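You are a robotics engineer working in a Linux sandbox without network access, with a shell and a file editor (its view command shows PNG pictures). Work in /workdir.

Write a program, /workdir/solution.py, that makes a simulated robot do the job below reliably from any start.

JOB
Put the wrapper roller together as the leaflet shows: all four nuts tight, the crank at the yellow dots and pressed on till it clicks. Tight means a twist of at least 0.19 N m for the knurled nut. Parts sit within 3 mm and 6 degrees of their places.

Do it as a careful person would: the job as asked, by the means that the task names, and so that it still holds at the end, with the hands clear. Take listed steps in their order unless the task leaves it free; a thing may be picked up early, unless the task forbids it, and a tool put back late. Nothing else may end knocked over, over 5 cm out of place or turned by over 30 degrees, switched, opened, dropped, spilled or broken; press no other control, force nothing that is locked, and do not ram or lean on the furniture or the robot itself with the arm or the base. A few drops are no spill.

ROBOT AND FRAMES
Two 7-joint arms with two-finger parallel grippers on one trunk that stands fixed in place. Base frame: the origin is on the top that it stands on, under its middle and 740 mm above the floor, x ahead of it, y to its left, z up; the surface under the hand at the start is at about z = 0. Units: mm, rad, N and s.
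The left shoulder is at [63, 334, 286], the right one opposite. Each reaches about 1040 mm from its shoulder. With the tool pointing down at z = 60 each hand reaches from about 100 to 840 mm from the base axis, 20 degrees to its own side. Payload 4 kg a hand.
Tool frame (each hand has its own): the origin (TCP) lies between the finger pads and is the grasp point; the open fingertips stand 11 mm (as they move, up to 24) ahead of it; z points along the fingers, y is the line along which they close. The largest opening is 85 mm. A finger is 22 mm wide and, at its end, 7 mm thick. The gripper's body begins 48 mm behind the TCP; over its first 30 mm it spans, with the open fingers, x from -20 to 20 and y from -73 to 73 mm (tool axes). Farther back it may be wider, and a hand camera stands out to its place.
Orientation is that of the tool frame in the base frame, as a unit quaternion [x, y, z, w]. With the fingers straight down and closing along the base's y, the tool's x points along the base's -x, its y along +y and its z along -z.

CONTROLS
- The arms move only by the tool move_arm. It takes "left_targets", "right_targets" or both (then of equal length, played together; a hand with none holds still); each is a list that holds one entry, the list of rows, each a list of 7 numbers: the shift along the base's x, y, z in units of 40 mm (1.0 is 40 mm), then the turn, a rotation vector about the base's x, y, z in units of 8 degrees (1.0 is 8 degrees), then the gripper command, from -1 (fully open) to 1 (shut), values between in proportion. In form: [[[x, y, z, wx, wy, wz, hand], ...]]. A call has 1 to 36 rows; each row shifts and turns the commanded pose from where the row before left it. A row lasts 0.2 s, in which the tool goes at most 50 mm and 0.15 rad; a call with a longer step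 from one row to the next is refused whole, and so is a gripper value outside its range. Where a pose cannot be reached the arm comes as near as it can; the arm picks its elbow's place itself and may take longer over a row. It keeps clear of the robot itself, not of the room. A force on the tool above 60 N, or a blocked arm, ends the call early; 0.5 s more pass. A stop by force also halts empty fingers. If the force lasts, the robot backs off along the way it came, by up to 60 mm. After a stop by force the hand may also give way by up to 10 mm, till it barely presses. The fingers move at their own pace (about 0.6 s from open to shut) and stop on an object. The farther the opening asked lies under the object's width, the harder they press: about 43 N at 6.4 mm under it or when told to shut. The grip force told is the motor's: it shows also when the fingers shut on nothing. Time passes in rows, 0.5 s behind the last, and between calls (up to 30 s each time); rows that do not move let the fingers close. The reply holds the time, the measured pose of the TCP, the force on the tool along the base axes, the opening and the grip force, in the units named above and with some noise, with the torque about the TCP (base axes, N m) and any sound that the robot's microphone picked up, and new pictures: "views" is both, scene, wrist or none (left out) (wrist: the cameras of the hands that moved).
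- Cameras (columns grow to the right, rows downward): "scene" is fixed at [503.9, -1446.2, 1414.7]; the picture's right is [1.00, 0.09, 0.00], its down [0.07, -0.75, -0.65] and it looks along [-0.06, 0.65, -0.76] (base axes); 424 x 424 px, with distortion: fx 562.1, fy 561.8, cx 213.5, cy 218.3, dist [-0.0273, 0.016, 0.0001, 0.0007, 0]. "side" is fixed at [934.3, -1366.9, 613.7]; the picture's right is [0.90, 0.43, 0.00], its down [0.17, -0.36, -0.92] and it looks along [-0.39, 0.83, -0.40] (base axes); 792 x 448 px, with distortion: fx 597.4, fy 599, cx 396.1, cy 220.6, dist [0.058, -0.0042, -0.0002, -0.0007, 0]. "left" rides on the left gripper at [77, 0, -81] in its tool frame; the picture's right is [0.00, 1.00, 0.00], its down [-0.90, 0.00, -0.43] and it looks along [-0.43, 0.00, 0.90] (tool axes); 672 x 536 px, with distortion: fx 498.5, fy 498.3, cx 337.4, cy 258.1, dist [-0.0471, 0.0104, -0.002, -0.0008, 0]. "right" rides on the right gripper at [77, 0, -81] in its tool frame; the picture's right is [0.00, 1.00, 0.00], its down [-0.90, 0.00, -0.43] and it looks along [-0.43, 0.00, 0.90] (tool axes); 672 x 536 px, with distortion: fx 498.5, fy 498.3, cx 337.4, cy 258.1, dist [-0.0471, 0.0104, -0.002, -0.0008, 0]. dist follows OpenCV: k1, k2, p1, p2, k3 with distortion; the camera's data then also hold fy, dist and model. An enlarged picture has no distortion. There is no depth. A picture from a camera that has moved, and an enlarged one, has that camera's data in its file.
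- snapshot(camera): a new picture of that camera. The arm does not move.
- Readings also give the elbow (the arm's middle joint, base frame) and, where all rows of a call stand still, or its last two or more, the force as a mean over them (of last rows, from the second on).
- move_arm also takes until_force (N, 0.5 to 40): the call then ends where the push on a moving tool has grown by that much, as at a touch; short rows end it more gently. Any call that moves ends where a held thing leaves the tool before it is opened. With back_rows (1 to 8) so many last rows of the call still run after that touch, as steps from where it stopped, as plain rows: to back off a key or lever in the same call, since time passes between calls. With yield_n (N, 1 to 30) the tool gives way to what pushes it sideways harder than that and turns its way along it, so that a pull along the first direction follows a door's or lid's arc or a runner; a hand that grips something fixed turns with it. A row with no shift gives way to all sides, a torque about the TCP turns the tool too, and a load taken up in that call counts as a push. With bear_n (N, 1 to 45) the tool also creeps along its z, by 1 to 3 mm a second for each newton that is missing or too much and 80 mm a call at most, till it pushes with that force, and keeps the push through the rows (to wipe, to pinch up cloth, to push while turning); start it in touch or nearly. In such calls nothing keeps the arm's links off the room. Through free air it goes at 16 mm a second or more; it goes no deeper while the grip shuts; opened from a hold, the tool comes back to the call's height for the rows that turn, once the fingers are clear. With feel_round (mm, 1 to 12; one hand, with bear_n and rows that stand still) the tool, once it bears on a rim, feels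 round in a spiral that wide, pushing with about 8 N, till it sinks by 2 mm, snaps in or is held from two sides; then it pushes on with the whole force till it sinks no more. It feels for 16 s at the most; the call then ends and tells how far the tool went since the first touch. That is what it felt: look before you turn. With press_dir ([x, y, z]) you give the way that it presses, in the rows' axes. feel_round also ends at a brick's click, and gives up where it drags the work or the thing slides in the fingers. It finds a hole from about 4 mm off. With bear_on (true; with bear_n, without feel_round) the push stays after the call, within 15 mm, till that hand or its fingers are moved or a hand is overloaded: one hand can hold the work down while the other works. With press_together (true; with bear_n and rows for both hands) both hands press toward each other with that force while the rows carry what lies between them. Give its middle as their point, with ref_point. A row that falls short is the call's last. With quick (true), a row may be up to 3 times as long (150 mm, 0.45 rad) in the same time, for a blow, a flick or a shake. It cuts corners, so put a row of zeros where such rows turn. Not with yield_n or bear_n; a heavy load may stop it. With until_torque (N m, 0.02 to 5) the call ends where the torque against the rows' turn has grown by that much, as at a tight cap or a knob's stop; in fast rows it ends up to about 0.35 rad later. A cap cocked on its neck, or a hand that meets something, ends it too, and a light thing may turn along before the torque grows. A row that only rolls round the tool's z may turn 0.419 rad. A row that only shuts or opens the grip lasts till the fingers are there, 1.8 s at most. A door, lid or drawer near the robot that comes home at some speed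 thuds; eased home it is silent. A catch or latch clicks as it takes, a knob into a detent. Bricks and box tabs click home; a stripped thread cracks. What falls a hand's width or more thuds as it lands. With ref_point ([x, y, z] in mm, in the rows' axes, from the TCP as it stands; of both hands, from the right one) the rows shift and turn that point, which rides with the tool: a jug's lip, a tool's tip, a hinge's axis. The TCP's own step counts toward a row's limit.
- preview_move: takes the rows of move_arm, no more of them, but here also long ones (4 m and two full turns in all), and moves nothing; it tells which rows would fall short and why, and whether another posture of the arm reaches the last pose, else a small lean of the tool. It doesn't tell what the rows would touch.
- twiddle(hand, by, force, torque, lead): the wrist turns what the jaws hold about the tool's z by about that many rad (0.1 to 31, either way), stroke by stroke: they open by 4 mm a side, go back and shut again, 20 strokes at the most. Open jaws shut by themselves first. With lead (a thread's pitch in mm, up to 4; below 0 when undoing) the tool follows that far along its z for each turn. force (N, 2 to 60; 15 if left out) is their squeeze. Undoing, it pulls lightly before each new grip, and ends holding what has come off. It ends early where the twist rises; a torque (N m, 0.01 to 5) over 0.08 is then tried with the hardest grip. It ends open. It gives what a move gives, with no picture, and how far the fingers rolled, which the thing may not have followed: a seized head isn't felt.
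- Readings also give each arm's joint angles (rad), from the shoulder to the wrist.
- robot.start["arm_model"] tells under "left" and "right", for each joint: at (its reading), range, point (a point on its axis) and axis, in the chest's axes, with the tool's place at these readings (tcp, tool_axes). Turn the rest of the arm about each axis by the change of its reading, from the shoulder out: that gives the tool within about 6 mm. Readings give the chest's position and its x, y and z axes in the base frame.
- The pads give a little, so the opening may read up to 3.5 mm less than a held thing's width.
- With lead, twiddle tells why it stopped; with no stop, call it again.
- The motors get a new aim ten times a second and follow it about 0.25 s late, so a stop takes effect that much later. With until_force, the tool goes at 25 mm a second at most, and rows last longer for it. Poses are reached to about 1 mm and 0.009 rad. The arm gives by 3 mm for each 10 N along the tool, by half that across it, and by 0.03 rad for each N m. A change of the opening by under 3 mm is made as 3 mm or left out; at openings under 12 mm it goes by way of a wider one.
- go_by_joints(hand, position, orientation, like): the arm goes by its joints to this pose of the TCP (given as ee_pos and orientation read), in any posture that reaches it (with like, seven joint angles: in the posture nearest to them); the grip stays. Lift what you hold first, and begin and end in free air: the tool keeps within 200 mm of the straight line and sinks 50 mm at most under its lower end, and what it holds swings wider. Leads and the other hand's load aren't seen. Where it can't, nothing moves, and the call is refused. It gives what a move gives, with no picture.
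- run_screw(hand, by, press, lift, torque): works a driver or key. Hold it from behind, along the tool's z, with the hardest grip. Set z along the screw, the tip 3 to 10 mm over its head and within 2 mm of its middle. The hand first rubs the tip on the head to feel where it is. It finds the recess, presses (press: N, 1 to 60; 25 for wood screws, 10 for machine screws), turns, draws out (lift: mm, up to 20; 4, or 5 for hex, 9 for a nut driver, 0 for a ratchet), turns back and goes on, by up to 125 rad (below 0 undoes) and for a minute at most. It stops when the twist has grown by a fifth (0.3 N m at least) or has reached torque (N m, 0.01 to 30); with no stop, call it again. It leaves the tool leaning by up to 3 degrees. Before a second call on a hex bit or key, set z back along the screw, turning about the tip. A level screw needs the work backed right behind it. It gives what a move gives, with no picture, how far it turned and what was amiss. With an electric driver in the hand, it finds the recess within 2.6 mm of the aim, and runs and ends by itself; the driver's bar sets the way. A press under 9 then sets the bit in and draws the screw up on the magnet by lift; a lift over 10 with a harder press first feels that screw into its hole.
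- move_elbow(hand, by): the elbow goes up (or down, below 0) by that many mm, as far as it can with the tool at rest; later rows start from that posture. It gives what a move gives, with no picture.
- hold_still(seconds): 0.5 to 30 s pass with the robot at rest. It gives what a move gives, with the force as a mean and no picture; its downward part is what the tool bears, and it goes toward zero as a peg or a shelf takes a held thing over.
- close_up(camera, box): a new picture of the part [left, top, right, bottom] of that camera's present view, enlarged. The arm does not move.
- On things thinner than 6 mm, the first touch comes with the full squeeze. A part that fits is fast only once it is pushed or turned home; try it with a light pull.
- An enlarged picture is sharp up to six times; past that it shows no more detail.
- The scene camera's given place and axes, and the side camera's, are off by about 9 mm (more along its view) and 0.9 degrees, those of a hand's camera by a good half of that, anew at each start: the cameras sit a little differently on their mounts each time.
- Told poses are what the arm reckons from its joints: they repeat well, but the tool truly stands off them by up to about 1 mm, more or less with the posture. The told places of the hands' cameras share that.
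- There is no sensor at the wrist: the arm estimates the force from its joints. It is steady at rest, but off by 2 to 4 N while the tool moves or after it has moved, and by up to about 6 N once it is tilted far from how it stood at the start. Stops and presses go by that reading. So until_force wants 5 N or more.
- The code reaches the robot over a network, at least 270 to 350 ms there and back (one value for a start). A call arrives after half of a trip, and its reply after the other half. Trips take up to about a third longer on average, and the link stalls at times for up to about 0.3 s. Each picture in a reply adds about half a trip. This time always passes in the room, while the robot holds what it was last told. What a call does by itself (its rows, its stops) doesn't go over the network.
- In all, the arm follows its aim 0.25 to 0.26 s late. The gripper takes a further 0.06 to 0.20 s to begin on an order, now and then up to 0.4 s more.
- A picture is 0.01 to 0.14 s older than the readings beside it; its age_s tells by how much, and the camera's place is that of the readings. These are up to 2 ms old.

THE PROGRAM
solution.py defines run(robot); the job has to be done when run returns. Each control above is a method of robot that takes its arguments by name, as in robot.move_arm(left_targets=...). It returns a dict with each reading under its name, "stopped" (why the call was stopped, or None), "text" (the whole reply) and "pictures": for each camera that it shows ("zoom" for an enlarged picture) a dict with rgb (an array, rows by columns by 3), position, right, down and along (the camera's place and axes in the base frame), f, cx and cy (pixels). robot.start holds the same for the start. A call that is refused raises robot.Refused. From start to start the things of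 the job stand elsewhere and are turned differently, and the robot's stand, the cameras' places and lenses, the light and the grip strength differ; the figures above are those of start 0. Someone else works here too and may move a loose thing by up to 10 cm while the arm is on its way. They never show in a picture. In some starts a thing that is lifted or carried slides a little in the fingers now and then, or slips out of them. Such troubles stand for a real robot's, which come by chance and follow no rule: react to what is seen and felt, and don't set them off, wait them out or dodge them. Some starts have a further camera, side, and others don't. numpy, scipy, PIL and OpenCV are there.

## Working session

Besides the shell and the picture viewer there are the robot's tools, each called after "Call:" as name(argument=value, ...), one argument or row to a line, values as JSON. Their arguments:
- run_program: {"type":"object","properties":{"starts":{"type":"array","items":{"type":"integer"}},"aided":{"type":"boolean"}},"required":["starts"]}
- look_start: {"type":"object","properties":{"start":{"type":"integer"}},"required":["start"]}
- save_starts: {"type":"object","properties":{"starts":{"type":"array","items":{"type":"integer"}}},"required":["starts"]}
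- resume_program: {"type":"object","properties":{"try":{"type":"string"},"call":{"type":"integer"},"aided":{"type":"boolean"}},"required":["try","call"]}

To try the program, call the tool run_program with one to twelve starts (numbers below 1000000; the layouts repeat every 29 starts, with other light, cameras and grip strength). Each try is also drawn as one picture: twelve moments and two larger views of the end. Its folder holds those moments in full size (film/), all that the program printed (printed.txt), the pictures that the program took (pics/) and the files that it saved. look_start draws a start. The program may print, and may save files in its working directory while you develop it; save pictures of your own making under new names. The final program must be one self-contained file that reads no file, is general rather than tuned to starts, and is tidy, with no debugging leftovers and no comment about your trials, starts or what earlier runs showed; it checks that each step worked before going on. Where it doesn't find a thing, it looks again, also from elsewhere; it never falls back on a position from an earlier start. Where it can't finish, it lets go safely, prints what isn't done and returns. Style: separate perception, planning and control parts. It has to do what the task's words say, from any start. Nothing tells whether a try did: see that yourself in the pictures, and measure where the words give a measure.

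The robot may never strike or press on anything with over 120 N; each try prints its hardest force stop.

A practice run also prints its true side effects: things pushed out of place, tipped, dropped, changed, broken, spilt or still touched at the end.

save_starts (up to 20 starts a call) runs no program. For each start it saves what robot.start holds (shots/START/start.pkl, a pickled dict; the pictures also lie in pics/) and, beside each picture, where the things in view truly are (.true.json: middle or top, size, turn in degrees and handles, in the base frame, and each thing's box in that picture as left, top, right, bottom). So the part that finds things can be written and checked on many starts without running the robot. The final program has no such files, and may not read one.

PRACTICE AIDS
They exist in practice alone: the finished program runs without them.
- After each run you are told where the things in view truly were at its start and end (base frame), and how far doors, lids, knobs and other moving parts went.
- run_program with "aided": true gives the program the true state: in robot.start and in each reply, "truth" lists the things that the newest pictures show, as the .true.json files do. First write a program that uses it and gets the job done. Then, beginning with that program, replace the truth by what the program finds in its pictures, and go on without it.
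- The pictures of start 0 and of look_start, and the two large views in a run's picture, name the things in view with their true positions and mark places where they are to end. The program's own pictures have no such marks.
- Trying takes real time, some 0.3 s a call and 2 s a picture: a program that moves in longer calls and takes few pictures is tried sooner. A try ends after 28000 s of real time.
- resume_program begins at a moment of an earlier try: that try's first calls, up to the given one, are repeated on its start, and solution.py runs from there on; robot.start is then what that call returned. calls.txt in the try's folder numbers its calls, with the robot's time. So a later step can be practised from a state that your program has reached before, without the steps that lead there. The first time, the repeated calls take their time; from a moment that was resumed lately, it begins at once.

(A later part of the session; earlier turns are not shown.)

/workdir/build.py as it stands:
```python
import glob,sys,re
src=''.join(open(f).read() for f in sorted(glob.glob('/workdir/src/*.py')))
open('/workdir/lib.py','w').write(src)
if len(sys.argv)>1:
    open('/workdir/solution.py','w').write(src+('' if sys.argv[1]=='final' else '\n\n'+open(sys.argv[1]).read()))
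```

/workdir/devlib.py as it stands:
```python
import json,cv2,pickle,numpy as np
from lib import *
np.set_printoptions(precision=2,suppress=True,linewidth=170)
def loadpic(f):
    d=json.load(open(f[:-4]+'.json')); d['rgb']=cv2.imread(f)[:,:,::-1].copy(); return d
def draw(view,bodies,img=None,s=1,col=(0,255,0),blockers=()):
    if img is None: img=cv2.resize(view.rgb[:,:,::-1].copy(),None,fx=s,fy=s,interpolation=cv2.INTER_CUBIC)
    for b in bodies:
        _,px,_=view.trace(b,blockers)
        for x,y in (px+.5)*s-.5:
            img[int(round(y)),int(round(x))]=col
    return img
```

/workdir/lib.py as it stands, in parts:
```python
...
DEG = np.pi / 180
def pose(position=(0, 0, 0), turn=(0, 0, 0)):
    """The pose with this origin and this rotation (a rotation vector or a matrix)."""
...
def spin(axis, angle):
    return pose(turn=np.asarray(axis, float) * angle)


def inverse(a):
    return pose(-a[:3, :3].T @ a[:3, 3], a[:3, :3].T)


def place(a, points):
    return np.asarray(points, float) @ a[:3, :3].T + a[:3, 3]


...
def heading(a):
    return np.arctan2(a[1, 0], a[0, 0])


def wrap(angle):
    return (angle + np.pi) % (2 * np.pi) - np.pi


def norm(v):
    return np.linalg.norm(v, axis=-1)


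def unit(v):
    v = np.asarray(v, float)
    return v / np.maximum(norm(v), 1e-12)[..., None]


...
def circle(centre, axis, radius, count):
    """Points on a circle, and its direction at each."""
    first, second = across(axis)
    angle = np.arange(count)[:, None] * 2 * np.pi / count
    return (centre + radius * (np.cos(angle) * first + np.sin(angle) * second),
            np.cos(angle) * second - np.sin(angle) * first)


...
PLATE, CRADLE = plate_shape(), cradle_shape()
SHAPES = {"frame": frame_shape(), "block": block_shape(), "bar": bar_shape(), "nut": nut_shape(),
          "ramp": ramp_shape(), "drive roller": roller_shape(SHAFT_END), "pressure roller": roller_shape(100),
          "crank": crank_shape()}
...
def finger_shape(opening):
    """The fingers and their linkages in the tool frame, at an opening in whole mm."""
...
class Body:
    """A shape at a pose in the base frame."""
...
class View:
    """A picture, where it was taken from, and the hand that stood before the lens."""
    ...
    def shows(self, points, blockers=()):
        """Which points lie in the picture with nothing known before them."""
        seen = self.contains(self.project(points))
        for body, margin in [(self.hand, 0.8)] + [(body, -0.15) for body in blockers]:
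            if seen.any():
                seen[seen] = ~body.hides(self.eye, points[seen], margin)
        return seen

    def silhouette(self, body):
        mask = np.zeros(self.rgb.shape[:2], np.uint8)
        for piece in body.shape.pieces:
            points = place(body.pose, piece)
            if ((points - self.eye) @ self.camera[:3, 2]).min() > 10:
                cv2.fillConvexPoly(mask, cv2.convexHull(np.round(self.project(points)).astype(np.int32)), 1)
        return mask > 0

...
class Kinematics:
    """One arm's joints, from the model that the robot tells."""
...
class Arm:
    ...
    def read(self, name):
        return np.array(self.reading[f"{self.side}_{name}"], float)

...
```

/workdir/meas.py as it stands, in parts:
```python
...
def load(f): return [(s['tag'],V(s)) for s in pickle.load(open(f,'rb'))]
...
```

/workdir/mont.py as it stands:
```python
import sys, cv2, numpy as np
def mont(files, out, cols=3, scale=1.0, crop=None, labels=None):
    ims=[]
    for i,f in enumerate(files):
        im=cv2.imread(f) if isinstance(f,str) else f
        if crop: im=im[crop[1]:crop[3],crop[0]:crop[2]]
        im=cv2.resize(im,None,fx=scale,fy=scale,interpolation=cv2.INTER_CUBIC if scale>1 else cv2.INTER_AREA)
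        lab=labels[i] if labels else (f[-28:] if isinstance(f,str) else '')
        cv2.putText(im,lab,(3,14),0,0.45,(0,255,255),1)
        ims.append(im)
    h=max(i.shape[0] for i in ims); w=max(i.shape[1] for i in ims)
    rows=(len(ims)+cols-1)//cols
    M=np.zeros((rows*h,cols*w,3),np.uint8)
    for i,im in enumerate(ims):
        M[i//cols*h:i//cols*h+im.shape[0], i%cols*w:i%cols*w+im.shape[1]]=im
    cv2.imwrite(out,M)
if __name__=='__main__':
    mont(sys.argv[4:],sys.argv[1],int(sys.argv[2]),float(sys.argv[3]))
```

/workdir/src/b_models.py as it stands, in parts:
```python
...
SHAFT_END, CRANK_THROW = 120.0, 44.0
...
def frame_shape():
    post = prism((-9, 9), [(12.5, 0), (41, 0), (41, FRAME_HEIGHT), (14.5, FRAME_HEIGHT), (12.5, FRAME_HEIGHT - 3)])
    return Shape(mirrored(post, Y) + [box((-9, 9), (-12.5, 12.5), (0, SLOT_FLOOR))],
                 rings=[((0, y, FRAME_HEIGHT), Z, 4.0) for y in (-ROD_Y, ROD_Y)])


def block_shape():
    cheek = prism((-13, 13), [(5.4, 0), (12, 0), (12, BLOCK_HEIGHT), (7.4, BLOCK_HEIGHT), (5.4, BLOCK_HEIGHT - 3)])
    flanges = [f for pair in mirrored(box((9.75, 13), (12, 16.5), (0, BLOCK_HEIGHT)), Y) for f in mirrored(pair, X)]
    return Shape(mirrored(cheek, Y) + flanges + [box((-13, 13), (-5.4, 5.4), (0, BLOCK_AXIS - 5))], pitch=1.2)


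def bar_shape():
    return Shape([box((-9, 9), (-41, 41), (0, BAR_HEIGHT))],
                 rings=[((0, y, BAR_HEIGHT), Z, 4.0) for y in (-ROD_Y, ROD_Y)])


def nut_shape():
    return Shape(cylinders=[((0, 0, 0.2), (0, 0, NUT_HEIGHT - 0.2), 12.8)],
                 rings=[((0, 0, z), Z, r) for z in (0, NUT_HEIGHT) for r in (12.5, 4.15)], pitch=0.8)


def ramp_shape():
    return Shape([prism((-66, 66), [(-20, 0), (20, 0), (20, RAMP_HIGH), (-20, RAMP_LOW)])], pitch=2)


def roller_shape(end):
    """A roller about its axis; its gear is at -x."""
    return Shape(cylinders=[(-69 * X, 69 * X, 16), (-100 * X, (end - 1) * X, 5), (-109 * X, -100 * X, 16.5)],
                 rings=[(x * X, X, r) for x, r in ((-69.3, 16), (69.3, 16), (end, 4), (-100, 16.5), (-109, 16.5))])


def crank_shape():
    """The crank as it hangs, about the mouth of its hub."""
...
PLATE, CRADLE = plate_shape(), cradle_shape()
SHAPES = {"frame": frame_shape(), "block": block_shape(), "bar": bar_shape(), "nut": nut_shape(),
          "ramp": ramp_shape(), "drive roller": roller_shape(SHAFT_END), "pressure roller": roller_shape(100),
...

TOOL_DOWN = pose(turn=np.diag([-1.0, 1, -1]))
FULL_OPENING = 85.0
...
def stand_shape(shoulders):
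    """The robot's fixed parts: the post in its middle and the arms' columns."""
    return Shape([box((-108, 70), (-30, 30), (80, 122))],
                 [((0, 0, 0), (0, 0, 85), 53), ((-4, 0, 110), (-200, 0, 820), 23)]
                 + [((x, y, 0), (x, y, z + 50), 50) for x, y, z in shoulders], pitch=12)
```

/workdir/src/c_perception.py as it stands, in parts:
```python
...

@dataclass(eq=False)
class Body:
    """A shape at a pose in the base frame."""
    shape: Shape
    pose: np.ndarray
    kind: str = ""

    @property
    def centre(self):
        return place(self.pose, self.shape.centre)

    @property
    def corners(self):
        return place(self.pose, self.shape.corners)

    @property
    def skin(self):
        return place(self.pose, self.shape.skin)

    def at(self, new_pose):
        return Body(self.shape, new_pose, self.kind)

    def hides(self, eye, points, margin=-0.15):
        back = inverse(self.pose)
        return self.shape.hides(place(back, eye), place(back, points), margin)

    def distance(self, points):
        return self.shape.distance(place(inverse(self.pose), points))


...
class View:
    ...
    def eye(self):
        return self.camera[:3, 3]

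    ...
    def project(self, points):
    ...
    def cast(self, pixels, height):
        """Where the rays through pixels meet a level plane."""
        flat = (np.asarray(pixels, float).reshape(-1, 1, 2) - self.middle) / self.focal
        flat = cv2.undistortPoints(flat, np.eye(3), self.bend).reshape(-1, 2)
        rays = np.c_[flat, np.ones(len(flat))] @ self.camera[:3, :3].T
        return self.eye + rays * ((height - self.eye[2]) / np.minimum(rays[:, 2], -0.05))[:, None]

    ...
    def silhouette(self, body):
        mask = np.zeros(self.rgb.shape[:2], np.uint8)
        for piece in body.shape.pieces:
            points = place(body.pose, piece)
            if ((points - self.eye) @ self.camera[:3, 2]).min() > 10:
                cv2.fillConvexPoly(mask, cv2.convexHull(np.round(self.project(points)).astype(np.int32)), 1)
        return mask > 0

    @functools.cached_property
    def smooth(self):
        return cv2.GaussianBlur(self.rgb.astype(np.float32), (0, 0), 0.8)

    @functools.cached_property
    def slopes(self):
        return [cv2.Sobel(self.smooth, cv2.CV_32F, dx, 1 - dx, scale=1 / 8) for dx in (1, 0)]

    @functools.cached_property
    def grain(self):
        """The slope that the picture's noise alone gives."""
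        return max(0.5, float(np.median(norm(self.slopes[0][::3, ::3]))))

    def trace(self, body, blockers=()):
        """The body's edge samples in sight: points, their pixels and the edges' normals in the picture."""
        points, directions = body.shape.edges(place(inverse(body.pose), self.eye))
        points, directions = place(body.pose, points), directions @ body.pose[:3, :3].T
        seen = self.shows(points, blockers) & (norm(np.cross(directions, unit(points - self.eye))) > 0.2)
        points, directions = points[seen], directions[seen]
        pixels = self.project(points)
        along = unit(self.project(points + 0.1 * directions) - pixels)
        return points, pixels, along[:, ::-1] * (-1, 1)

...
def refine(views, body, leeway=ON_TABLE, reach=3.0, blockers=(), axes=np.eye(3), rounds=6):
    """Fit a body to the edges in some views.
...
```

Call:
run_program(
  starts=[0,5,13,6,20],
)

```text
start 0: the program ran to its end; ended at 111 s after 75 calls; force stops 0; side effects: none; picture: runs/013_start0/film.png
truly, at the start (base frame, mm): side frame middle [199.0, -267.0, 44.0], turned -66.0 degrees; bridge bar middle [250.0, -424.0, 6.0], turned 71.0 degrees; bearing block middle [234.0, 2.0, 17.0], turned 18.0 degrees; bearing block middle [334.0, 26.0, 17.0], turned -132.0 degrees; dough ramp middle [299.0, -93.0, 29.0], turned 23.0 degrees; side frame middle [461.0, -403.0, 44.0], turned -42.0 degrees; bridge bar middle [335.0, -475.0, 6.0], turned -105.0 degrees; bearing block middle [854.0, -282.0, 17.0], turned -141.0 degrees; bearing block middle [592.0, -487.0, 17.0], turned 48.0 degrees; dough ramp middle [572.0, -368.0, 29.0], turned -56.0 degrees; drive roller middle [492.0, -182.0, 29.0], turned 44.0 degrees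; pressure roller middle [536.0, -126.0, 29.0], turned 44.0 degrees; knurled nut middle [187.0, -174.0, 7.0], turned -84.0 degrees; knurled nut middle [76.0, -40.0, 7.0], turned -166.0 degrees; knurled nut middle [558.0, -576.0, 7.0], turned 87.0 degrees; knurled nut middle [461.0, -558.0, 7.0], turned 43.0 degrees
truly, at the end (base frame, mm): side frame middle [199.0, -267.0, 44.0], turned -66.0 degrees; bridge bar middle [250.0, -424.0, 6.0], turned 71.0 degrees; bearing block middle [234.0, 2.0, 17.0], turned 18.0 degrees; bearing block middle [334.0, 26.0, 17.0], turned -132.0 degrees; dough ramp middle [299.0, -93.0, 29.0], turned 23.0 degrees; side frame middle [461.0, -403.0, 44.0], turned -42.0 degrees; bridge bar middle [335.0, -475.0, 6.0], turned -105.0 degrees; bearing block middle [854.0, -282.0, 17.0], turned -141.0 degrees; bearing block middle [592.0, -487.0, 17.0], turned 48.0 degrees; dough ramp middle [572.0, -368.0, 29.0], turned -56.0 degrees; drive roller middle [492.0, -182.0, 29.0], turned 44.0 degrees; pressure roller middle [536.0, -126.0, 29.0], turned 44.0 degrees; knurled nut middle [187.0, -174.0, 7.0], turned -84.0 degrees; knurled nut middle [76.0, -40.0, 7.0], turned -166.0 degrees; knurled nut middle [558.0, -576.0, 7.0], turned 87.0 degrees; knurled nut middle [461.0, -558.0, 7.0], turned 43.0 degrees
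cal 6 [-5.37  0.37 -1.82] [-0.23  0.19  0.15] [ 392.8  -279.73    0.37] -45.09066911850717 [0.94, 0.87, 0.93, 0.87, 0.95, 0.78]
9 0

start 5: the program ran to its end; ended at 127 s after 74 calls; force stops 0; side effects: none; picture: runs/013_start5/film.png
truly, at the start (base frame, mm): side frame middle [228.0, -135.0, 44.0], turned -47.0 degrees; bridge bar middle [83.0, -208.0, 6.0], turned -127.0 degrees; bearing block middle [137.0, -280.0, 17.0], turned -6.0 degrees; bearing block middle [204.0, -30.0, 17.0], turned 148.0 degrees; dough ramp middle [287.0, -6.0, 29.0], turned -41.0 degrees; side frame middle [458.0, -415.0, 44.0], turned -54.0 degrees; bridge bar middle [332.0, -412.0, 6.0], turned -128.0 degrees; bearing block middle [595.0, -255.0, 17.0], turned 43.0 degrees; bearing block middle [760.0, -273.0, 17.0], turned 140.0 degrees; dough ramp middle [563.0, -343.0, 29.0], turned -25.0 degrees; drive roller middle [449.0, -136.0, 29.0], turned 44.0 degrees; pressure roller middle [492.0, -80.0, 29.0], turned 44.0 degrees; knurled nut middle [3.0, -211.0, 7.0], turned 158.0 degrees; knurled nut middle [194.0, 129.0, 7.0], turned -52.0 degrees; knurled nut middle [461.0, -598.0, 7.0], turned -149.0 degrees; knurled nut middle [526.0, -455.0, 7.0], turned -16.0 degrees
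truly, at the end (base frame, mm): side frame middle [228.0, -135.0, 44.0], turned -47.0 degrees; bridge bar middle [83.0, -208.0, 6.0], turned -127.0 degrees; bearing block middle [137.0, -280.0, 17.0], turned -6.0 degrees; bearing block middle [204.0, -30.0, 17.0], turned 148.0 degrees; dough ramp middle [287.0, -6.0, 29.0], turned -41.0 degrees; side frame middle [458.0, -415.0, 44.0], turned -54.0 degrees; bridge bar middle [332.0, -412.0, 6.0], turned -128.0 degrees; bearing block middle [595.0, -255.0, 17.0], turned 43.0 degrees; bearing block middle [760.0, -273.0, 17.0], turned 140.0 degrees; dough ramp middle [563.0, -343.0, 29.0], turned -25.0 degrees; drive roller middle [449.0, -136.0, 29.0], turned 44.0 degrees; pressure roller middle [492.0, -80.0, 29.0], turned 44.0 degrees; knurled nut middle [3.0, -211.0, 7.0], turned 158.0 degrees; knurled nut middle [194.0, 129.0, 7.0], turned -52.0 degrees; knurled nut middle [461.0, -598.0, 7.0], turned -149.0 degrees; knurled nut middle [526.0, -455.0, 7.0], turned -16.0 degrees
cal 6 [-1.05  3.21  0.71] [ 0.26  0.33 -0.11] [ 357.51 -244.03    0.53] -44.97755653496819 [0.95, 0.79, 0.83, 0.88, 0.94, 0.83]
repose True
repose True
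10 0

start 13: the program ran to its end; ended at 110 s after 62 calls; force stops 0; side effects: none; picture: runs/013_start13/film.png
truly, at the start (base frame, mm): side frame middle [267.0, -126.0, 44.0], turned -25.0 degrees; bridge bar middle [211.0, -110.0, 6.0], turned -47.0 degrees; bearing block middle [213.0, -289.0, 17.0], turned 86.0 degrees; bearing block middle [310.0, -44.0, 17.0], turned 1.0 degrees; dough ramp middle [249.0, 63.0, 29.0], turned -173.0 degrees; side frame middle [395.0, -426.0, 44.0], turned -56.0 degrees; bridge bar middle [719.0, -435.0, 6.0], turned 13.0 degrees; bearing block middle [649.0, -390.0, 17.0], turned 51.0 degrees; bearing block middle [754.0, -272.0, 17.0], turned 62.0 degrees; dough ramp middle [611.0, -267.0, 29.0], turned -149.0 degrees; drive roller middle [451.0, -147.0, 29.0], turned 40.0 degrees; pressure roller middle [498.0, -94.0, 29.0], turned 40.0 degrees; knurled nut middle [159.0, -220.0, 7.0], turned 141.0 degrees; knurled nut middle [75.0, -114.0, 7.0], turned 85.0 degrees; knurled nut middle [514.0, -527.0, 7.0], turned 100.0 degrees; knurled nut middle [578.0, -494.0, 7.0], turned 69.0 degrees
truly, at the end (base frame, mm): side frame middle [267.0, -126.0, 44.0], turned -25.0 degrees; bridge bar middle [211.0, -110.0, 6.0], turned -47.0 degrees; bearing block middle [213.0, -289.0, 17.0], turned 86.0 degrees; bearing block middle [310.0, -44.0, 17.0], turned 1.0 degrees; dough ramp middle [249.0, 63.0, 29.0], turned -173.0 degrees; side frame middle [395.0, -426.0, 44.0], turned -56.0 degrees; bridge bar middle [719.0, -435.0, 6.0], turned 13.0 degrees; bearing block middle [649.0, -390.0, 17.0], turned 51.0 degrees; bearing block middle [754.0, -272.0, 17.0], turned 62.0 degrees; dough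 ramp middle [611.0, -267.0, 29.0], turned -149.0 degrees; drive roller middle [451.0, -147.0, 29.0], turned 40.0 degrees; pressure roller middle [498.0, -94.0, 29.0], turned 40.0 degrees; knurled nut middle [159.0, -220.0, 7.0], turned 141.0 degrees; knurled nut middle [75.0, -114.0, 7.0], turned 85.0 degrees; knurled nut middle [514.0, -527.0, 7.0], turned 100.0 degrees; knurled nut middle [578.0, -494.0, 7.0], turned 69.0 degrees
cal 6 [1.45 1.7  8.27] [-0.59 -0.2  -0.41] [ 356.88 -243.54    0.45] -44.956480099355474 [0.97, 0.89, 0.92, 0.81, 0.96, 0.82]
repose True
repose True
7 0

start 6: the program ran to its end; ended at 128 s after 96 calls; force stops 0; side effects: none; picture: runs/013_start6/film.png
truly, at the start (base frame, mm): side frame middle [220.0, -190.0, 44.0], turned -38.0 degrees; bridge bar middle [174.0, -115.0, 6.0], turned -47.0 degrees; bearing block middle [68.0, -211.0, 17.0], turned -110.0 degrees; bearing block middle [93.0, -16.0, 17.0], turned 153.0 degrees; dough ramp middle [322.0, 4.0, 29.0], turned 179.0 degrees; side frame middle [445.0, -403.0, 44.0], turned -77.0 degrees; bridge bar middle [538.0, -476.0, 6.0], turned -106.0 degrees; bearing block middle [189.0, -280.0, 17.0], turned 65.0 degrees; bearing block middle [686.0, -417.0, 17.0], turned 136.0 degrees; dough ramp middle [580.0, -296.0, 29.0], turned -129.0 degrees; drive roller middle [458.0, -151.0, 29.0], turned 45.0 degrees; pressure roller middle [500.0, -94.0, 29.0], turned 45.0 degrees; knurled nut middle [129.0, -190.0, 7.0], turned -147.0 degrees; knurled nut middle [172.0, 0.0, 7.0], turned -104.0 degrees; knurled nut middle [430.0, -644.0, 7.0], turned 35.0 degrees; knurled nut middle [643.0, -450.0, 7.0], turned 23.0 degrees
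truly, at the end (base frame, mm): side frame middle [220.0, -190.0, 44.0], turned -38.0 degrees; bridge bar middle [174.0, -115.0, 6.0], turned -47.0 degrees; bearing block middle [68.0, -211.0, 17.0], turned -110.0 degrees; bearing block middle [93.0, -16.0, 17.0], turned 153.0 degrees; dough ramp middle [322.0, 4.0, 29.0], turned 179.0 degrees; side frame middle [445.0, -403.0, 44.0], turned -77.0 degrees; bridge bar middle [538.0, -476.0, 6.0], turned -106.0 degrees; bearing block middle [189.0, -280.0, 17.0], turned 65.0 degrees; bearing block middle [686.0, -417.0, 17.0], turned 136.0 degrees; dough ramp middle [580.0, -296.0, 29.0], turned -129.0 degrees; drive roller middle [458.0, -151.0, 29.0], turned 45.0 degrees; pressure roller middle [500.0, -94.0, 29.0], turned 45.0 degrees; knurled nut middle [129.0, -190.0, 7.0], turned -147.0 degrees; knurled nut middle [172.0, 0.0, 7.0], turned -104.0 degrees; knurled nut middle [430.0, -644.0, 7.0], turned 35.0 degrees; knurled nut middle [643.0, -450.0, 7.0], turned 23.0 degrees
cal 6 [2.25 5.37 2.81] [ 0.22  0.03 -0.24] [ 357.33 -244.53    0.33] -44.83958729735572 [0.87, 0.73, 0.78, 0.86, 0.88, 0.87]
repose True
repose False
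repose False
repose False
repose False
repose False
repose False
repose False
repose False
repose False
repose False
repose False
repose False
repose False
repose False
repose False
repose False
repose False
repose False
repose False
repose False
repose False
repose False
repose False
repose False
repose False
repose False
repose False
repose False
repose False
repose True
8 0

start 20: the program ran to its end; ended at 114 s after 73 calls; force stops 0; side effects: none; picture: runs/013_start20/film.png
truly, at the start (base frame, mm): side frame middle [194.0, -300.0, 44.0], turned -79.0 degrees; bridge bar middle [286.0, -393.0, 6.0], turned 51.0 degrees; bearing block middle [80.0, 72.0, 17.0], turned -179.0 degrees; bearing block middle [116.0, -68.0, 17.0], turned -36.0 degrees; dough ramp middle [320.0, 12.0, 29.0], turned -136.0 degrees; side frame middle [458.0, -365.0, 44.0], turned -82.0 degrees; bridge bar middle [540.0, -484.0, 6.0], turned 138.0 degrees; bearing block middle [439.0, -514.0, 17.0], turned 159.0 degrees; bearing block middle [687.0, -395.0, 17.0], turned 61.0 degrees; dough ramp middle [558.0, -320.0, 29.0], turned -24.0 degrees; drive roller middle [435.0, -146.0, 29.0], turned 46.0 degrees; pressure roller middle [476.0, -89.0, 29.0], turned 46.0 degrees; knurled nut middle [258.0, -146.0, 7.0], turned -107.0 degrees; knurled nut middle [198.0, -105.0, 7.0], turned -28.0 degrees; knurled nut middle [499.0, -562.0, 7.0], turned -148.0 degrees; knurled nut middle [646.0, -469.0, 7.0], turned -7.0 degrees
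truly, at the end (base frame, mm): side frame middle [194.0, -300.0, 44.0], turned -79.0 degrees; bridge bar middle [286.0, -393.0, 6.0], turned 51.0 degrees; bearing block middle [80.0, 72.0, 17.0], turned -179.0 degrees; bearing block middle [116.0, -68.0, 17.0], turned -36.0 degrees; dough ramp middle [320.0, 12.0, 29.0], turned -136.0 degrees; side frame middle [458.0, -365.0, 44.0], turned -82.0 degrees; bridge bar middle [540.0, -484.0, 6.0], turned 138.0 degrees; bearing block middle [439.0, -514.0, 17.0], turned 159.0 degrees; bearing block middle [687.0, -395.0, 17.0], turned 61.0 degrees; dough ramp middle [558.0, -320.0, 29.0], turned -24.0 degrees; drive roller middle [435.0, -146.0, 29.0], turned 46.0 degrees; pressure roller middle [476.0, -89.0, 29.0], turned 46.0 degrees; knurled nut middle [258.0, -146.0, 7.0], turned -107.0 degrees; knurled nut middle [198.0, -105.0, 7.0], turned -28.0 degrees; knurled nut middle [499.0, -562.0, 7.0], turned -148.0 degrees; knurled nut middle [646.0, -469.0, 7.0], turned -7.0 degrees
cal 6 [5.68 3.23 6.  ] [-0.1   0.12 -0.45] [ 357.91 -243.4     0.08] -45.152112283581666 [0.95, 0.84, 0.89, 0.81, 0.92, 0.9]
repose True
repose True
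repose False
repose True
9 0
```

```bash
cd /workdir; cat >> devlib.py <<'E'
import glob
from mont import mont
def survey(r):
    d=pickle.load(open(glob.glob(f'runs/{r}/survey.pkl')[0],'rb'))
    vs=[View(s['pic'],d['err'],Body(finger_shape(85),s['tool'])) for s in d['shots']]
    return d,vs,Body(PLATE,d['plate'],'plate')
RUNS=['011_start10','012_start2','012_start25','012_start28','013_start0','013_start5','013_start13','013_start6','013_start20']
E
python3 - <<'E'
from devlib import *
d,vs,plate=survey('013_start13')
mont([v.rgb[:,:,::-1].copy() for v in vs[1:13]],'v/a.png',4,0.6)
E
```

```text
(no output)
```

View /workdir/v/a.png

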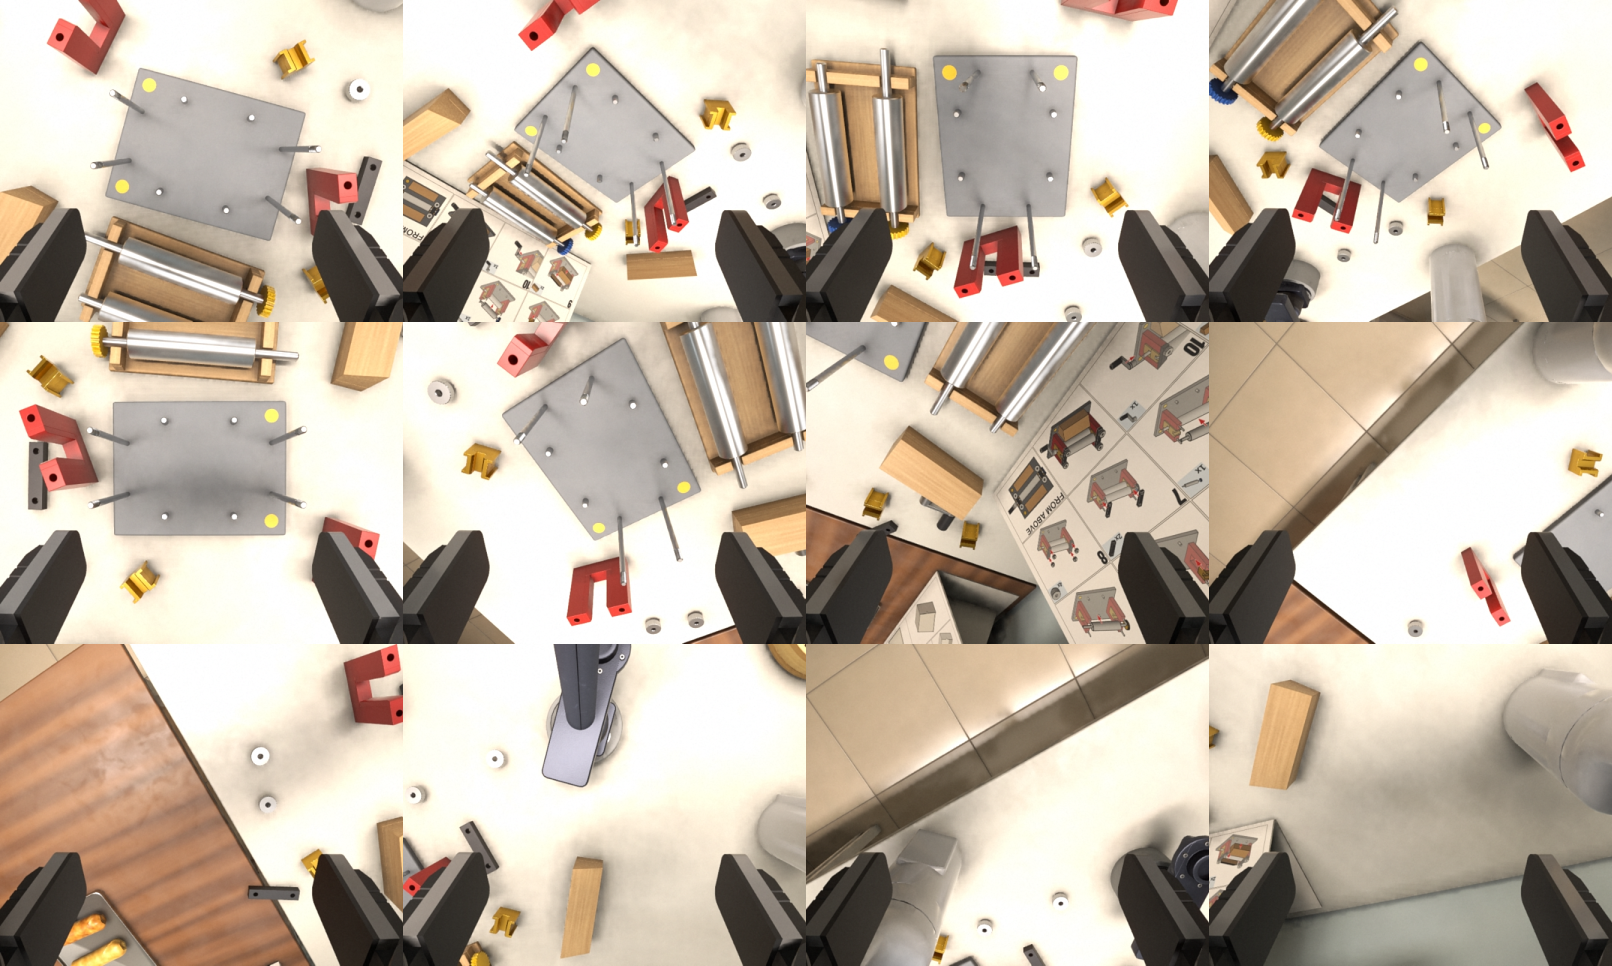

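```bash
cd /workdir; cat >> devlib.py <<'E'
TRUTH=pickle.load(open('/workdir/truth.pkl','rb'))
NAME={'side frame':'frame','bridge bar':'bar','bearing block':'block','dough ramp':'ramp','knurled nut':'nut','crank':'crank','drive roller':'drive roller','pressure roller':'pressure roller'}
def truth_bodies(s):
    out=[]
    for t in TRUTH[s%29]:
        k=NAME[t['name']]
        if k in('crank','drive roller','pressure roller'): continue
        out.append(Body(SHAPES[k],pose((*t['centre'][:2],0),(0,0,t['yaw']*DEG)),k))
    return out
E
cat > t1.py <<'E'
from devlib import *
img=np.full((720,1500,3),40,np.uint8)
allp={}
for r in RUNS:
    d,vs,plate=survey(r); s=int(r.split('start')[1]); tb=truth_bodies(s)
    grey=np.median(np.vstack([v.rgb[v.silhouette(plate)&~v.silhouette(v.hand)] for v in vs[1:7]]),0)
    print(r,grey,np.median(np.vstack([v.rgb.reshape(-1,3)[::50] for v in vs[1:7]]),0),[round(v.grain,1) for v in vs[:3]])
    for v in vs:
        hand=v.silhouette(v.hand); rest=~hand
        w=v.smooth/grey
        for b in tb:
            if v.shows(b.corners).all():
                m=v.silhouette(b); rest&=~m
                m=cv2.erode(m.astype(np.uint8),np.ones((3,3)))>0
                allp.setdefault(b.kind,[]).append(w[m][::5])
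        rest&=~v.silhouette(plate)
        allp.setdefault('rest',[]).append(w[rest][::100])
for i,(k,p) in enumerate(allp.items()):
    p=np.vstack(p).astype(np.float32); hsv=cv2.cvtColor(p[None],cv2.COLOR_RGB2HSV)[0]
    h=(hsv[:,0]+60)%360-60
    H=np.histogram2d(hsv[:,1],h,bins=(100,120),range=((0,1),(-40,80)))[0]; V=np.histogram2d(hsv[:,1],hsv[:,2],bins=(100,120),range=((0,1),(0,2.4)))[0]
    for j,A in enumerate((H,V)):
        A=np.log1p(A/A.sum()*20000); A=cv2.resize((A/A.max()*255).astype(np.uint8),(240,300),interpolation=0)
        A=cv2.applyColorMap(A,cv2.COLORMAP_JET); A[::30]=90; A[:,::20 if j==0 else 50]=90
        img[30+j*340:330+j*340,i*250:i*250+240]=A
    cv2.putText(img,k,(i*250,20),0,.6,(255,255,255))
cv2.imwrite('v/a.png',img)
E
python3 t1.py
```

```text
011_start10 [118. 112. 109.] [150. 131. 115.] [1.3, 1.3, 1.4]
012_start2 [137. 133. 125.] [168. 151. 135.] [0.9, 0.8, 0.9]
012_start25 [120. 115. 104.] [150. 135. 111.] [0.8, 0.7, 0.9]
012_start28 [135. 134. 134.] [169. 158. 147.] [0.9, 0.8, 0.9]
013_start0 [143. 142. 144.] [180. 167. 154.] [1.4, 1.4, 1.3]
013_start5 [153. 147. 140.] [186. 167. 149.] [0.9, 0.8, 0.9]
013_start13 [181. 175. 170.] [230. 206. 187.] [0.7, 0.8, 0.8]
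013_start6 [120. 119. 118.] [148.  137.  127.5] [1.3, 1.3, 1.4]
013_start20 [146. 144. 139.] [177. 164. 149.] [1.4, 1.3, 1.4]
```

View /workdir/v/a.png

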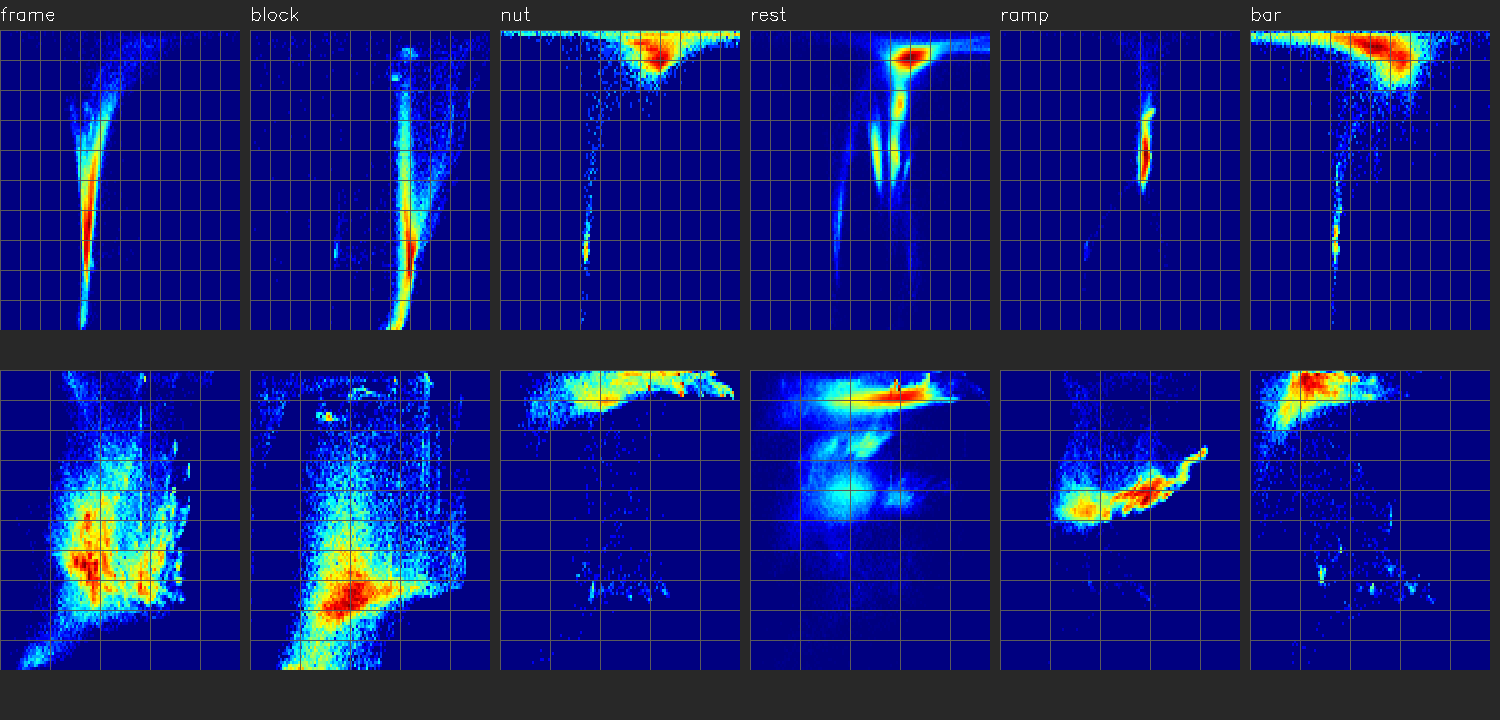

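```bash
cd /workdir; cat > src/d_finding.py <<'E'


def plate_grey(views, plate):
    """The plate's colour, against which all other colours are judged."""
    return np.median(np.vstack([v.rgb[v.silhouette(plate) & ~v.silhouette(v.hand)] for v in views]), 0)


def paint_mask(view, paint, grey):
    """The pixels that have one of the parts' colours."""
    hue, depth, light = cv2.cvtColor(view.smooth / grey.astype(np.float32), cv2.COLOR_RGB2HSV).transpose(2, 0, 1)
    if paint == "red":
        return ((hue < 14) | (hue > 345)) & (depth > 0.35)
    if paint == "brass":
        return (hue > 28) & (hue < 60) & (depth > 0.56)
    if paint == "wood":
        return (hue > 28) & (hue < 42) & (depth > 0.27) & (depth < 0.58)
    if paint == "black":
        return (depth < 0.27) & (light < 0.85)
    size = int(13 * view.scale(view.cast(view.middle, 0)[0])) | 1
    around = cv2.morphologyEx(light, cv2.MORPH_CLOSE, cv2.getStructuringElement(cv2.MORPH_ELLIPSE, (size, size)))
    return (depth < 0.3) & (light < 0.72 * around)


def resting(kind, up, spot, yaw):
    """A part on the table with its middle over a spot, and one of its directions upward."""
    shape = PARTS[kind].shape
    turn = spin(Z, yaw) @ pose(turn=Rotation.align_vectors([Z], [up])[0].as_matrix())
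    shift = np.r_[spot[:2] - place(turn, shape.centre)[:2], -place(turn, shape.corners)[:, 2].min()]
    return Body(shape, pose(shift) @ turn, kind)


def slide(view, guesses, spread, tolerance):
    """Slide the outlines of some bodies over the picture, up to spread mm; gives them best first."""
    scale = view.scale(guesses[0].centre)
    stride = max(1, int(round(tolerance * scale)))
    shifts = np.arange(-int(spread * scale / stride), int(spread * scale / stride) + 1) * stride
    maps = np.array([cv2.dilate(m, np.ones((2 * stride - 1,) * 2)) for m in view.edge_maps])
    maps = np.pad(maps - 0.6 * maps.mean(0), ((0, 0), (1, 1), (1, 1)))
    found = []
    for body in guesses:
        _, pixels, normals = view.trace(body, everywhere=True)
        keep = slice(None, None, len(pixels) // 120 + 1)
        which = np.round(np.arctan2(*normals[keep].T[::-1]) * 8 / np.pi).astype(int) % 8
        columns, rows = (np.clip(np.round(pixels[keep, i, None] + shifts).astype(int) + 1, 0, view.size[i] + 1)
                         for i in (0, 1))
        scores = maps[which[:, None, None], rows[:, :, None], columns[:, None]].mean(0)
        row, column = np.unravel_index(scores.argmax(), scores.shape)
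        spot = view.cast(view.project(body.centre) + shifts[[column, row]], body.centre[2])[0]
        found.append((-scores.max(), len(found), body.at(pose(spot - body.centre) @ body.pose)))
    return [body for _, _, body in sorted(found)]


def search(view, kind, up, spot, blockers):
    """The best fit of a part that rests near a spot: (support, body)."""
    part = PARTS[kind]
    yaws = np.arange(0, part.period if up @ Z > 0.99 else 2 * np.pi, 7.5 * DEG)
    tolerance = 0.065 * part.shape.radius
    guesses = slide(view, [resting(kind, up, spot, yaw) for yaw in yaws], part.spread, tolerance)
    fits = [refine([view], guess, reach=2 * tolerance + 1, blockers=blockers, rounds=5) for guess in guesses[:4]]
    return max(((view.support(fit, blockers)[0], fit) for fit in fits), key=lambda pair: pair[0])


def find_parts(view, kind, grey, known, allowed, rests):
    """New parts of one kind in a view, where a test allows their middles: (support, body) for each."""
    part = PARTS[kind]
    painted = paint_mask(view, part.paint, grey)
    free = np.ones(painted.shape, np.uint8)
    for body in [view.hand] + known:
        free[view.silhouette(body)] = 0
    left = painted * cv2.erode(free, np.ones((5, 5))).astype(np.float32)
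    blur = 0.5 * part.patch * view.scale(view.cast(view.middle, 0)[0])
    found = []
    for _ in range(25):
        density = cv2.GaussianBlur(left, (0, 0), blur)
        _, peak, _, pixel = cv2.minMaxLoc(density)
        if peak < 0.3:
            break
        cv2.circle(left, pixel, int(2.5 * blur), 0, -1)
        for up in rests:
            spot = view.cast(pixel, resting(kind, up, np.zeros(3), 0).centre[2])[0]
            if not allowed(spot):
                continue
            support, body = search(view, kind, up, spot, known)
            inside = view.silhouette(body)
            seen = inside & (free > 0)
            share = len(view.trace(body, known)[0]) / len(view.trace(body, everywhere=True)[0])
            found.append((support, body, share, painted[seen].mean() if seen.any() else 0, peak))
            if support > 0.5:
                left[cv2.dilate(inside.astype(np.uint8), np.ones((7, 7))) > 0] = 0
    return found
E
python3 - <<'E'
p='/workdir/src/c_perception.py'; s=open(p).read()
s=s.replace('''    def trace(self, body, blockers=()):''','''    @functools.cached_property
    def edge_maps(self):
        """For each of eight directions, how clearly an edge with that normal passes each pixel."""
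        gx, gy = self.slopes
        ways = [(np.float32(np.cos(a)), np.float32(np.sin(a))) for a in np.arange(8) * np.pi / 8]
        return [np.clip(((norm(gx * c + gy * s) - 1.5 * norm(gy * c - gx * s)) / self.grain - 1) / 5, 0, 1)
                for c, s in ways]

    def trace(self, body, blockers=(), everywhere=False):''')
s=s.replace('''        seen = self.shows(points, blockers) & (norm(np.cross(directions, unit(points - self.eye))) > 0.2)
''','''        seen = norm(np.cross(directions, unit(points - self.eye))) > 0.2
        if not everywhere:
            seen &= self.shows(points, blockers)
''')
s=s.replace('''    def hides(self, eye, points, margin=-0.15):
        back = inverse(self.pose)
        return self.shape.hides(place(back, eye), place(back, points), margin)
''','''    def hides(self, eye, points, margin=-0.15):
        back, rays = inverse(self.pose), unit(points - eye)
        hidden = norm(np.cross(rays, self.centre - eye)) < self.shape.radius + 2 * abs(margin)
        if hidden.any():
            hidden[hidden] = self.shape.hides(place(back, eye), place(back, points[hidden]), margin)
        return hidden
''')
open(p,'w').write(s)
p='/workdir/src/b_models.py'; s=open(p).read()
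a=s.index('SHAPES = {'); b=s.index('TOOL_DOWN =')
s=s[:a]+'''

@dataclass
class Part:
    """A kind of part and how it is recognised."""
    shape: Shape
    paint: str
    patch: float
    spread: float
    period: float


PARTS = {"frame": Part(frame_shape(), "red", 36, 30, np.pi),
         "block": Part(block_shape(), "brass", 16, 14, np.pi),
         "bar": Part(bar_shape(), "black", 18, 35, np.pi),
         "nut": Part(nut_shape(), "hole", 4.5, 7, 0.01),
         "ramp": Part(ramp_shape(), "wood", 44, 50, 2 * np.pi),
         "drive roller": Part(roller_shape(SHAFT_END), "", 0, 0, 0),
         "pressure roller": Part(roller_shape(100), "", 0, 0, 0),
         "crank": Part(crank_shape(), "black", 18, 40, 2 * np.pi)}

'''+s[b:]
open(p,'w').write(s)
E
sed -i 's/SHAPES\[k\]/PARTS[k].shape/' devlib.py; python3 build.py
cat > t2.py <<'E'
from devlib import *
import sys,time
out=[]
for r in RUNS[int(sys.argv[1])::2]:
    d,vs,plate=survey(r); s=int(r.split('start')[1]); tb=truth_bodies(s); grey=plate_grey(vs[1:7],plate)
    K=Kinematics(d['start'],'right'); stand=Body(stand_shape([K.shoulder,Kinematics(d['start'],'left').shoulder]),np.eye(4))
    back=inverse(plate.pose); t0=time.time()
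    def allowed(p):
        u,w,_=place(back,p); return abs(u)<560 and -400<w<330 and not (abs(u)<100 and w>-70)
    for i,v in enumerate(vs):
        for kind in ('frame','ramp','block','bar','nut','crank'):
            for sup,b,share,paint,peak in find_parts(v,kind,grey,[plate,stand],allowed,[Z] if kind!='crank' else [Y,-Y]):
                near=[t for t in tb if t.kind==kind and norm(t.centre-b.centre)<12]
                e=None if not near else (b.centre-near[0].centre, wrap((heading(b.pose)-heading(near[0].pose))*(2*np.pi/PARTS[kind].period if kind!='nut' else 0))/(2*np.pi/PARTS[kind].period)/DEG)
                out.append(dict(r=r,i=i,kind=kind,sup=sup,share=share,paint=paint,peak=peak,e=e,pose=b.pose))
    print(r,len(vs),time.time()-t0,flush=True)
pickle.dump(out,open(f'det{sys.argv[1]}.pkl','wb'))
E
export OMP_NUM_THREADS=1 OPENBLAS_NUM_THREADS=1; (timeout 550 python3 t2.py 0 & timeout 550 python3 t2.py 1; wait)
```

```text
011_start10 14 30.300083875656128
012_start2 14 31.17302966117859
012_start25 14 32.54512310028076
012_start28 15 51.25797462463379
013_start0 17 42.91754102706909
013_start5 17 47.7586407661438
013_start13 14 38.13005566596985
013_start6 15 32.64201021194458
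013_start20 16 37.305588245391846
```

```bash
cd /workdir; cat > t3.py <<'E'
from devlib import *
D=pickle.load(open('det0.pkl','rb'))+pickle.load(open('det1.pkl','rb'))
img=np.full((840,1260,3),255,np.uint8)
for n,k in enumerate(('frame','ramp','block','bar','nut','crank')):
    ox,oy=n%3*420+10,n//3*420+10
    for g in range(11): cv2.line(img,(ox+g*40,oy),(ox+g*40,oy+400),(225,)*3); cv2.line(img,(ox,oy+g*40),(ox+400,oy+g*40),(225,)*3)
    cv2.putText(img,k+' x=support y=paint(down)',(ox,oy+14),0,.5,(0,0,0))
    for d in D:
        if d['kind']!=k: continue
        good=d['e'] is not None and norm(d['e'][0])<3 and abs(d['e'][1])<3
        c=(0,160,0) if good else (255,100,0) if d['e'] is not None else (0,0,255)
        cv2.circle(img,(int(ox+400*d['sup']),int(oy+400*d['paint'])),3,c,-1 if d['share']>.6 else 1)
    e=np.array([np.r_[d['e'][0],d['e'][1]] for d in D if d['kind']==k and d['e'] is not None and d['sup']>.6 and d['share']>.6])
    if len(e): print(k,len(e),np.sqrt((e**2).mean(0)),np.abs(e).max(0))
cv2.imwrite('v/a.png',img)
E
python3 t3.py
```

```text
frame 124 [0.79 0.69 0.   0.43] [1.85 2.43 0.   2.84]
ramp 86 [0.67 0.67 0.   0.35] [1.93 2.18 0.   0.99]
block 133 [0.74 0.8  0.   0.75] [2.21 3.27 0.   3.45]
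bar 96 [1.02 0.92 0.   0.35] [5.06 5.76 0.   0.85]
nut 141 [0.83 0.86 0.2  0.  ] [2.31 2.66 0.2  0.  ]
```

View /workdir/v/a.png

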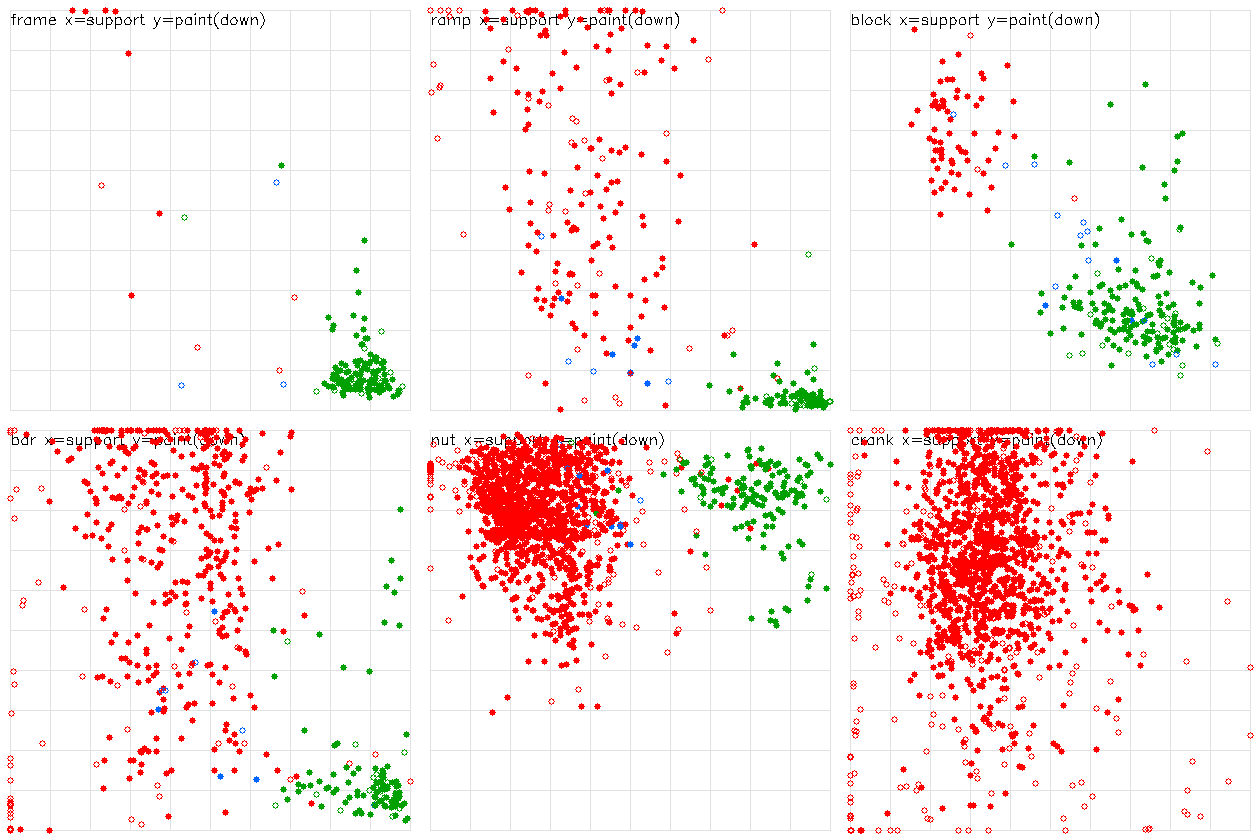

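```bash
cd /workdir; cat >> devlib.py <<'E'
def crop(view,body,size=160,others=(),pad=1.5):
    c=view.project(body.centre); r=body.shape.radius*view.scale(body.centre)*pad; s=size/(2*r)
    A=np.array([[s,0,size/2-s*c[0]],[0,s,size/2-s*c[1]]])
    im=cv2.warpAffine(view.rgb[:,:,::-1].copy(),A,(size,size),flags=cv2.INTER_CUBIC)
    for b,col in [(body,(0,255,0))]+[(o,(255,0,255)) for o in others]:
        for x,y in view.trace(b)[1]@A[:,:2].T+A[:,2]:
            if 0<=x<size-1 and 0<=y<size-1: im[int(round(y)),int(round(x))]=col
    return im
E
cat > t3.py <<'E'
from devlib import *
D=pickle.load(open('det0.pkl','rb'))+pickle.load(open('det1.pkl','rb'))
ims=[];labs=[]
for r in RUNS:
    d,vs,plate=survey(r)
    c=sorted([x for x in D if x['r']==r and x['kind']=='crank' and x['share']>.6],key=lambda x:-x['sup'])[:3]
    c+=[x for x in D if x['r']==r and x['kind']!='crank' and x['e'] is None and x['share']>.6 and x['sup']>.64]
    for x in c:
        ims.append(crop(vs[x['i']],Body(PARTS[x['kind']].shape,x['pose']),pad=1.2)); labs.append(f"{r[9:]} {x['kind']} {x['sup']:.2f} {x['paint']:.2f}")
mont(ims,'v/a.png',10,1,labels=labs)
E
python3 t3.py
```

```text
(no output)
```

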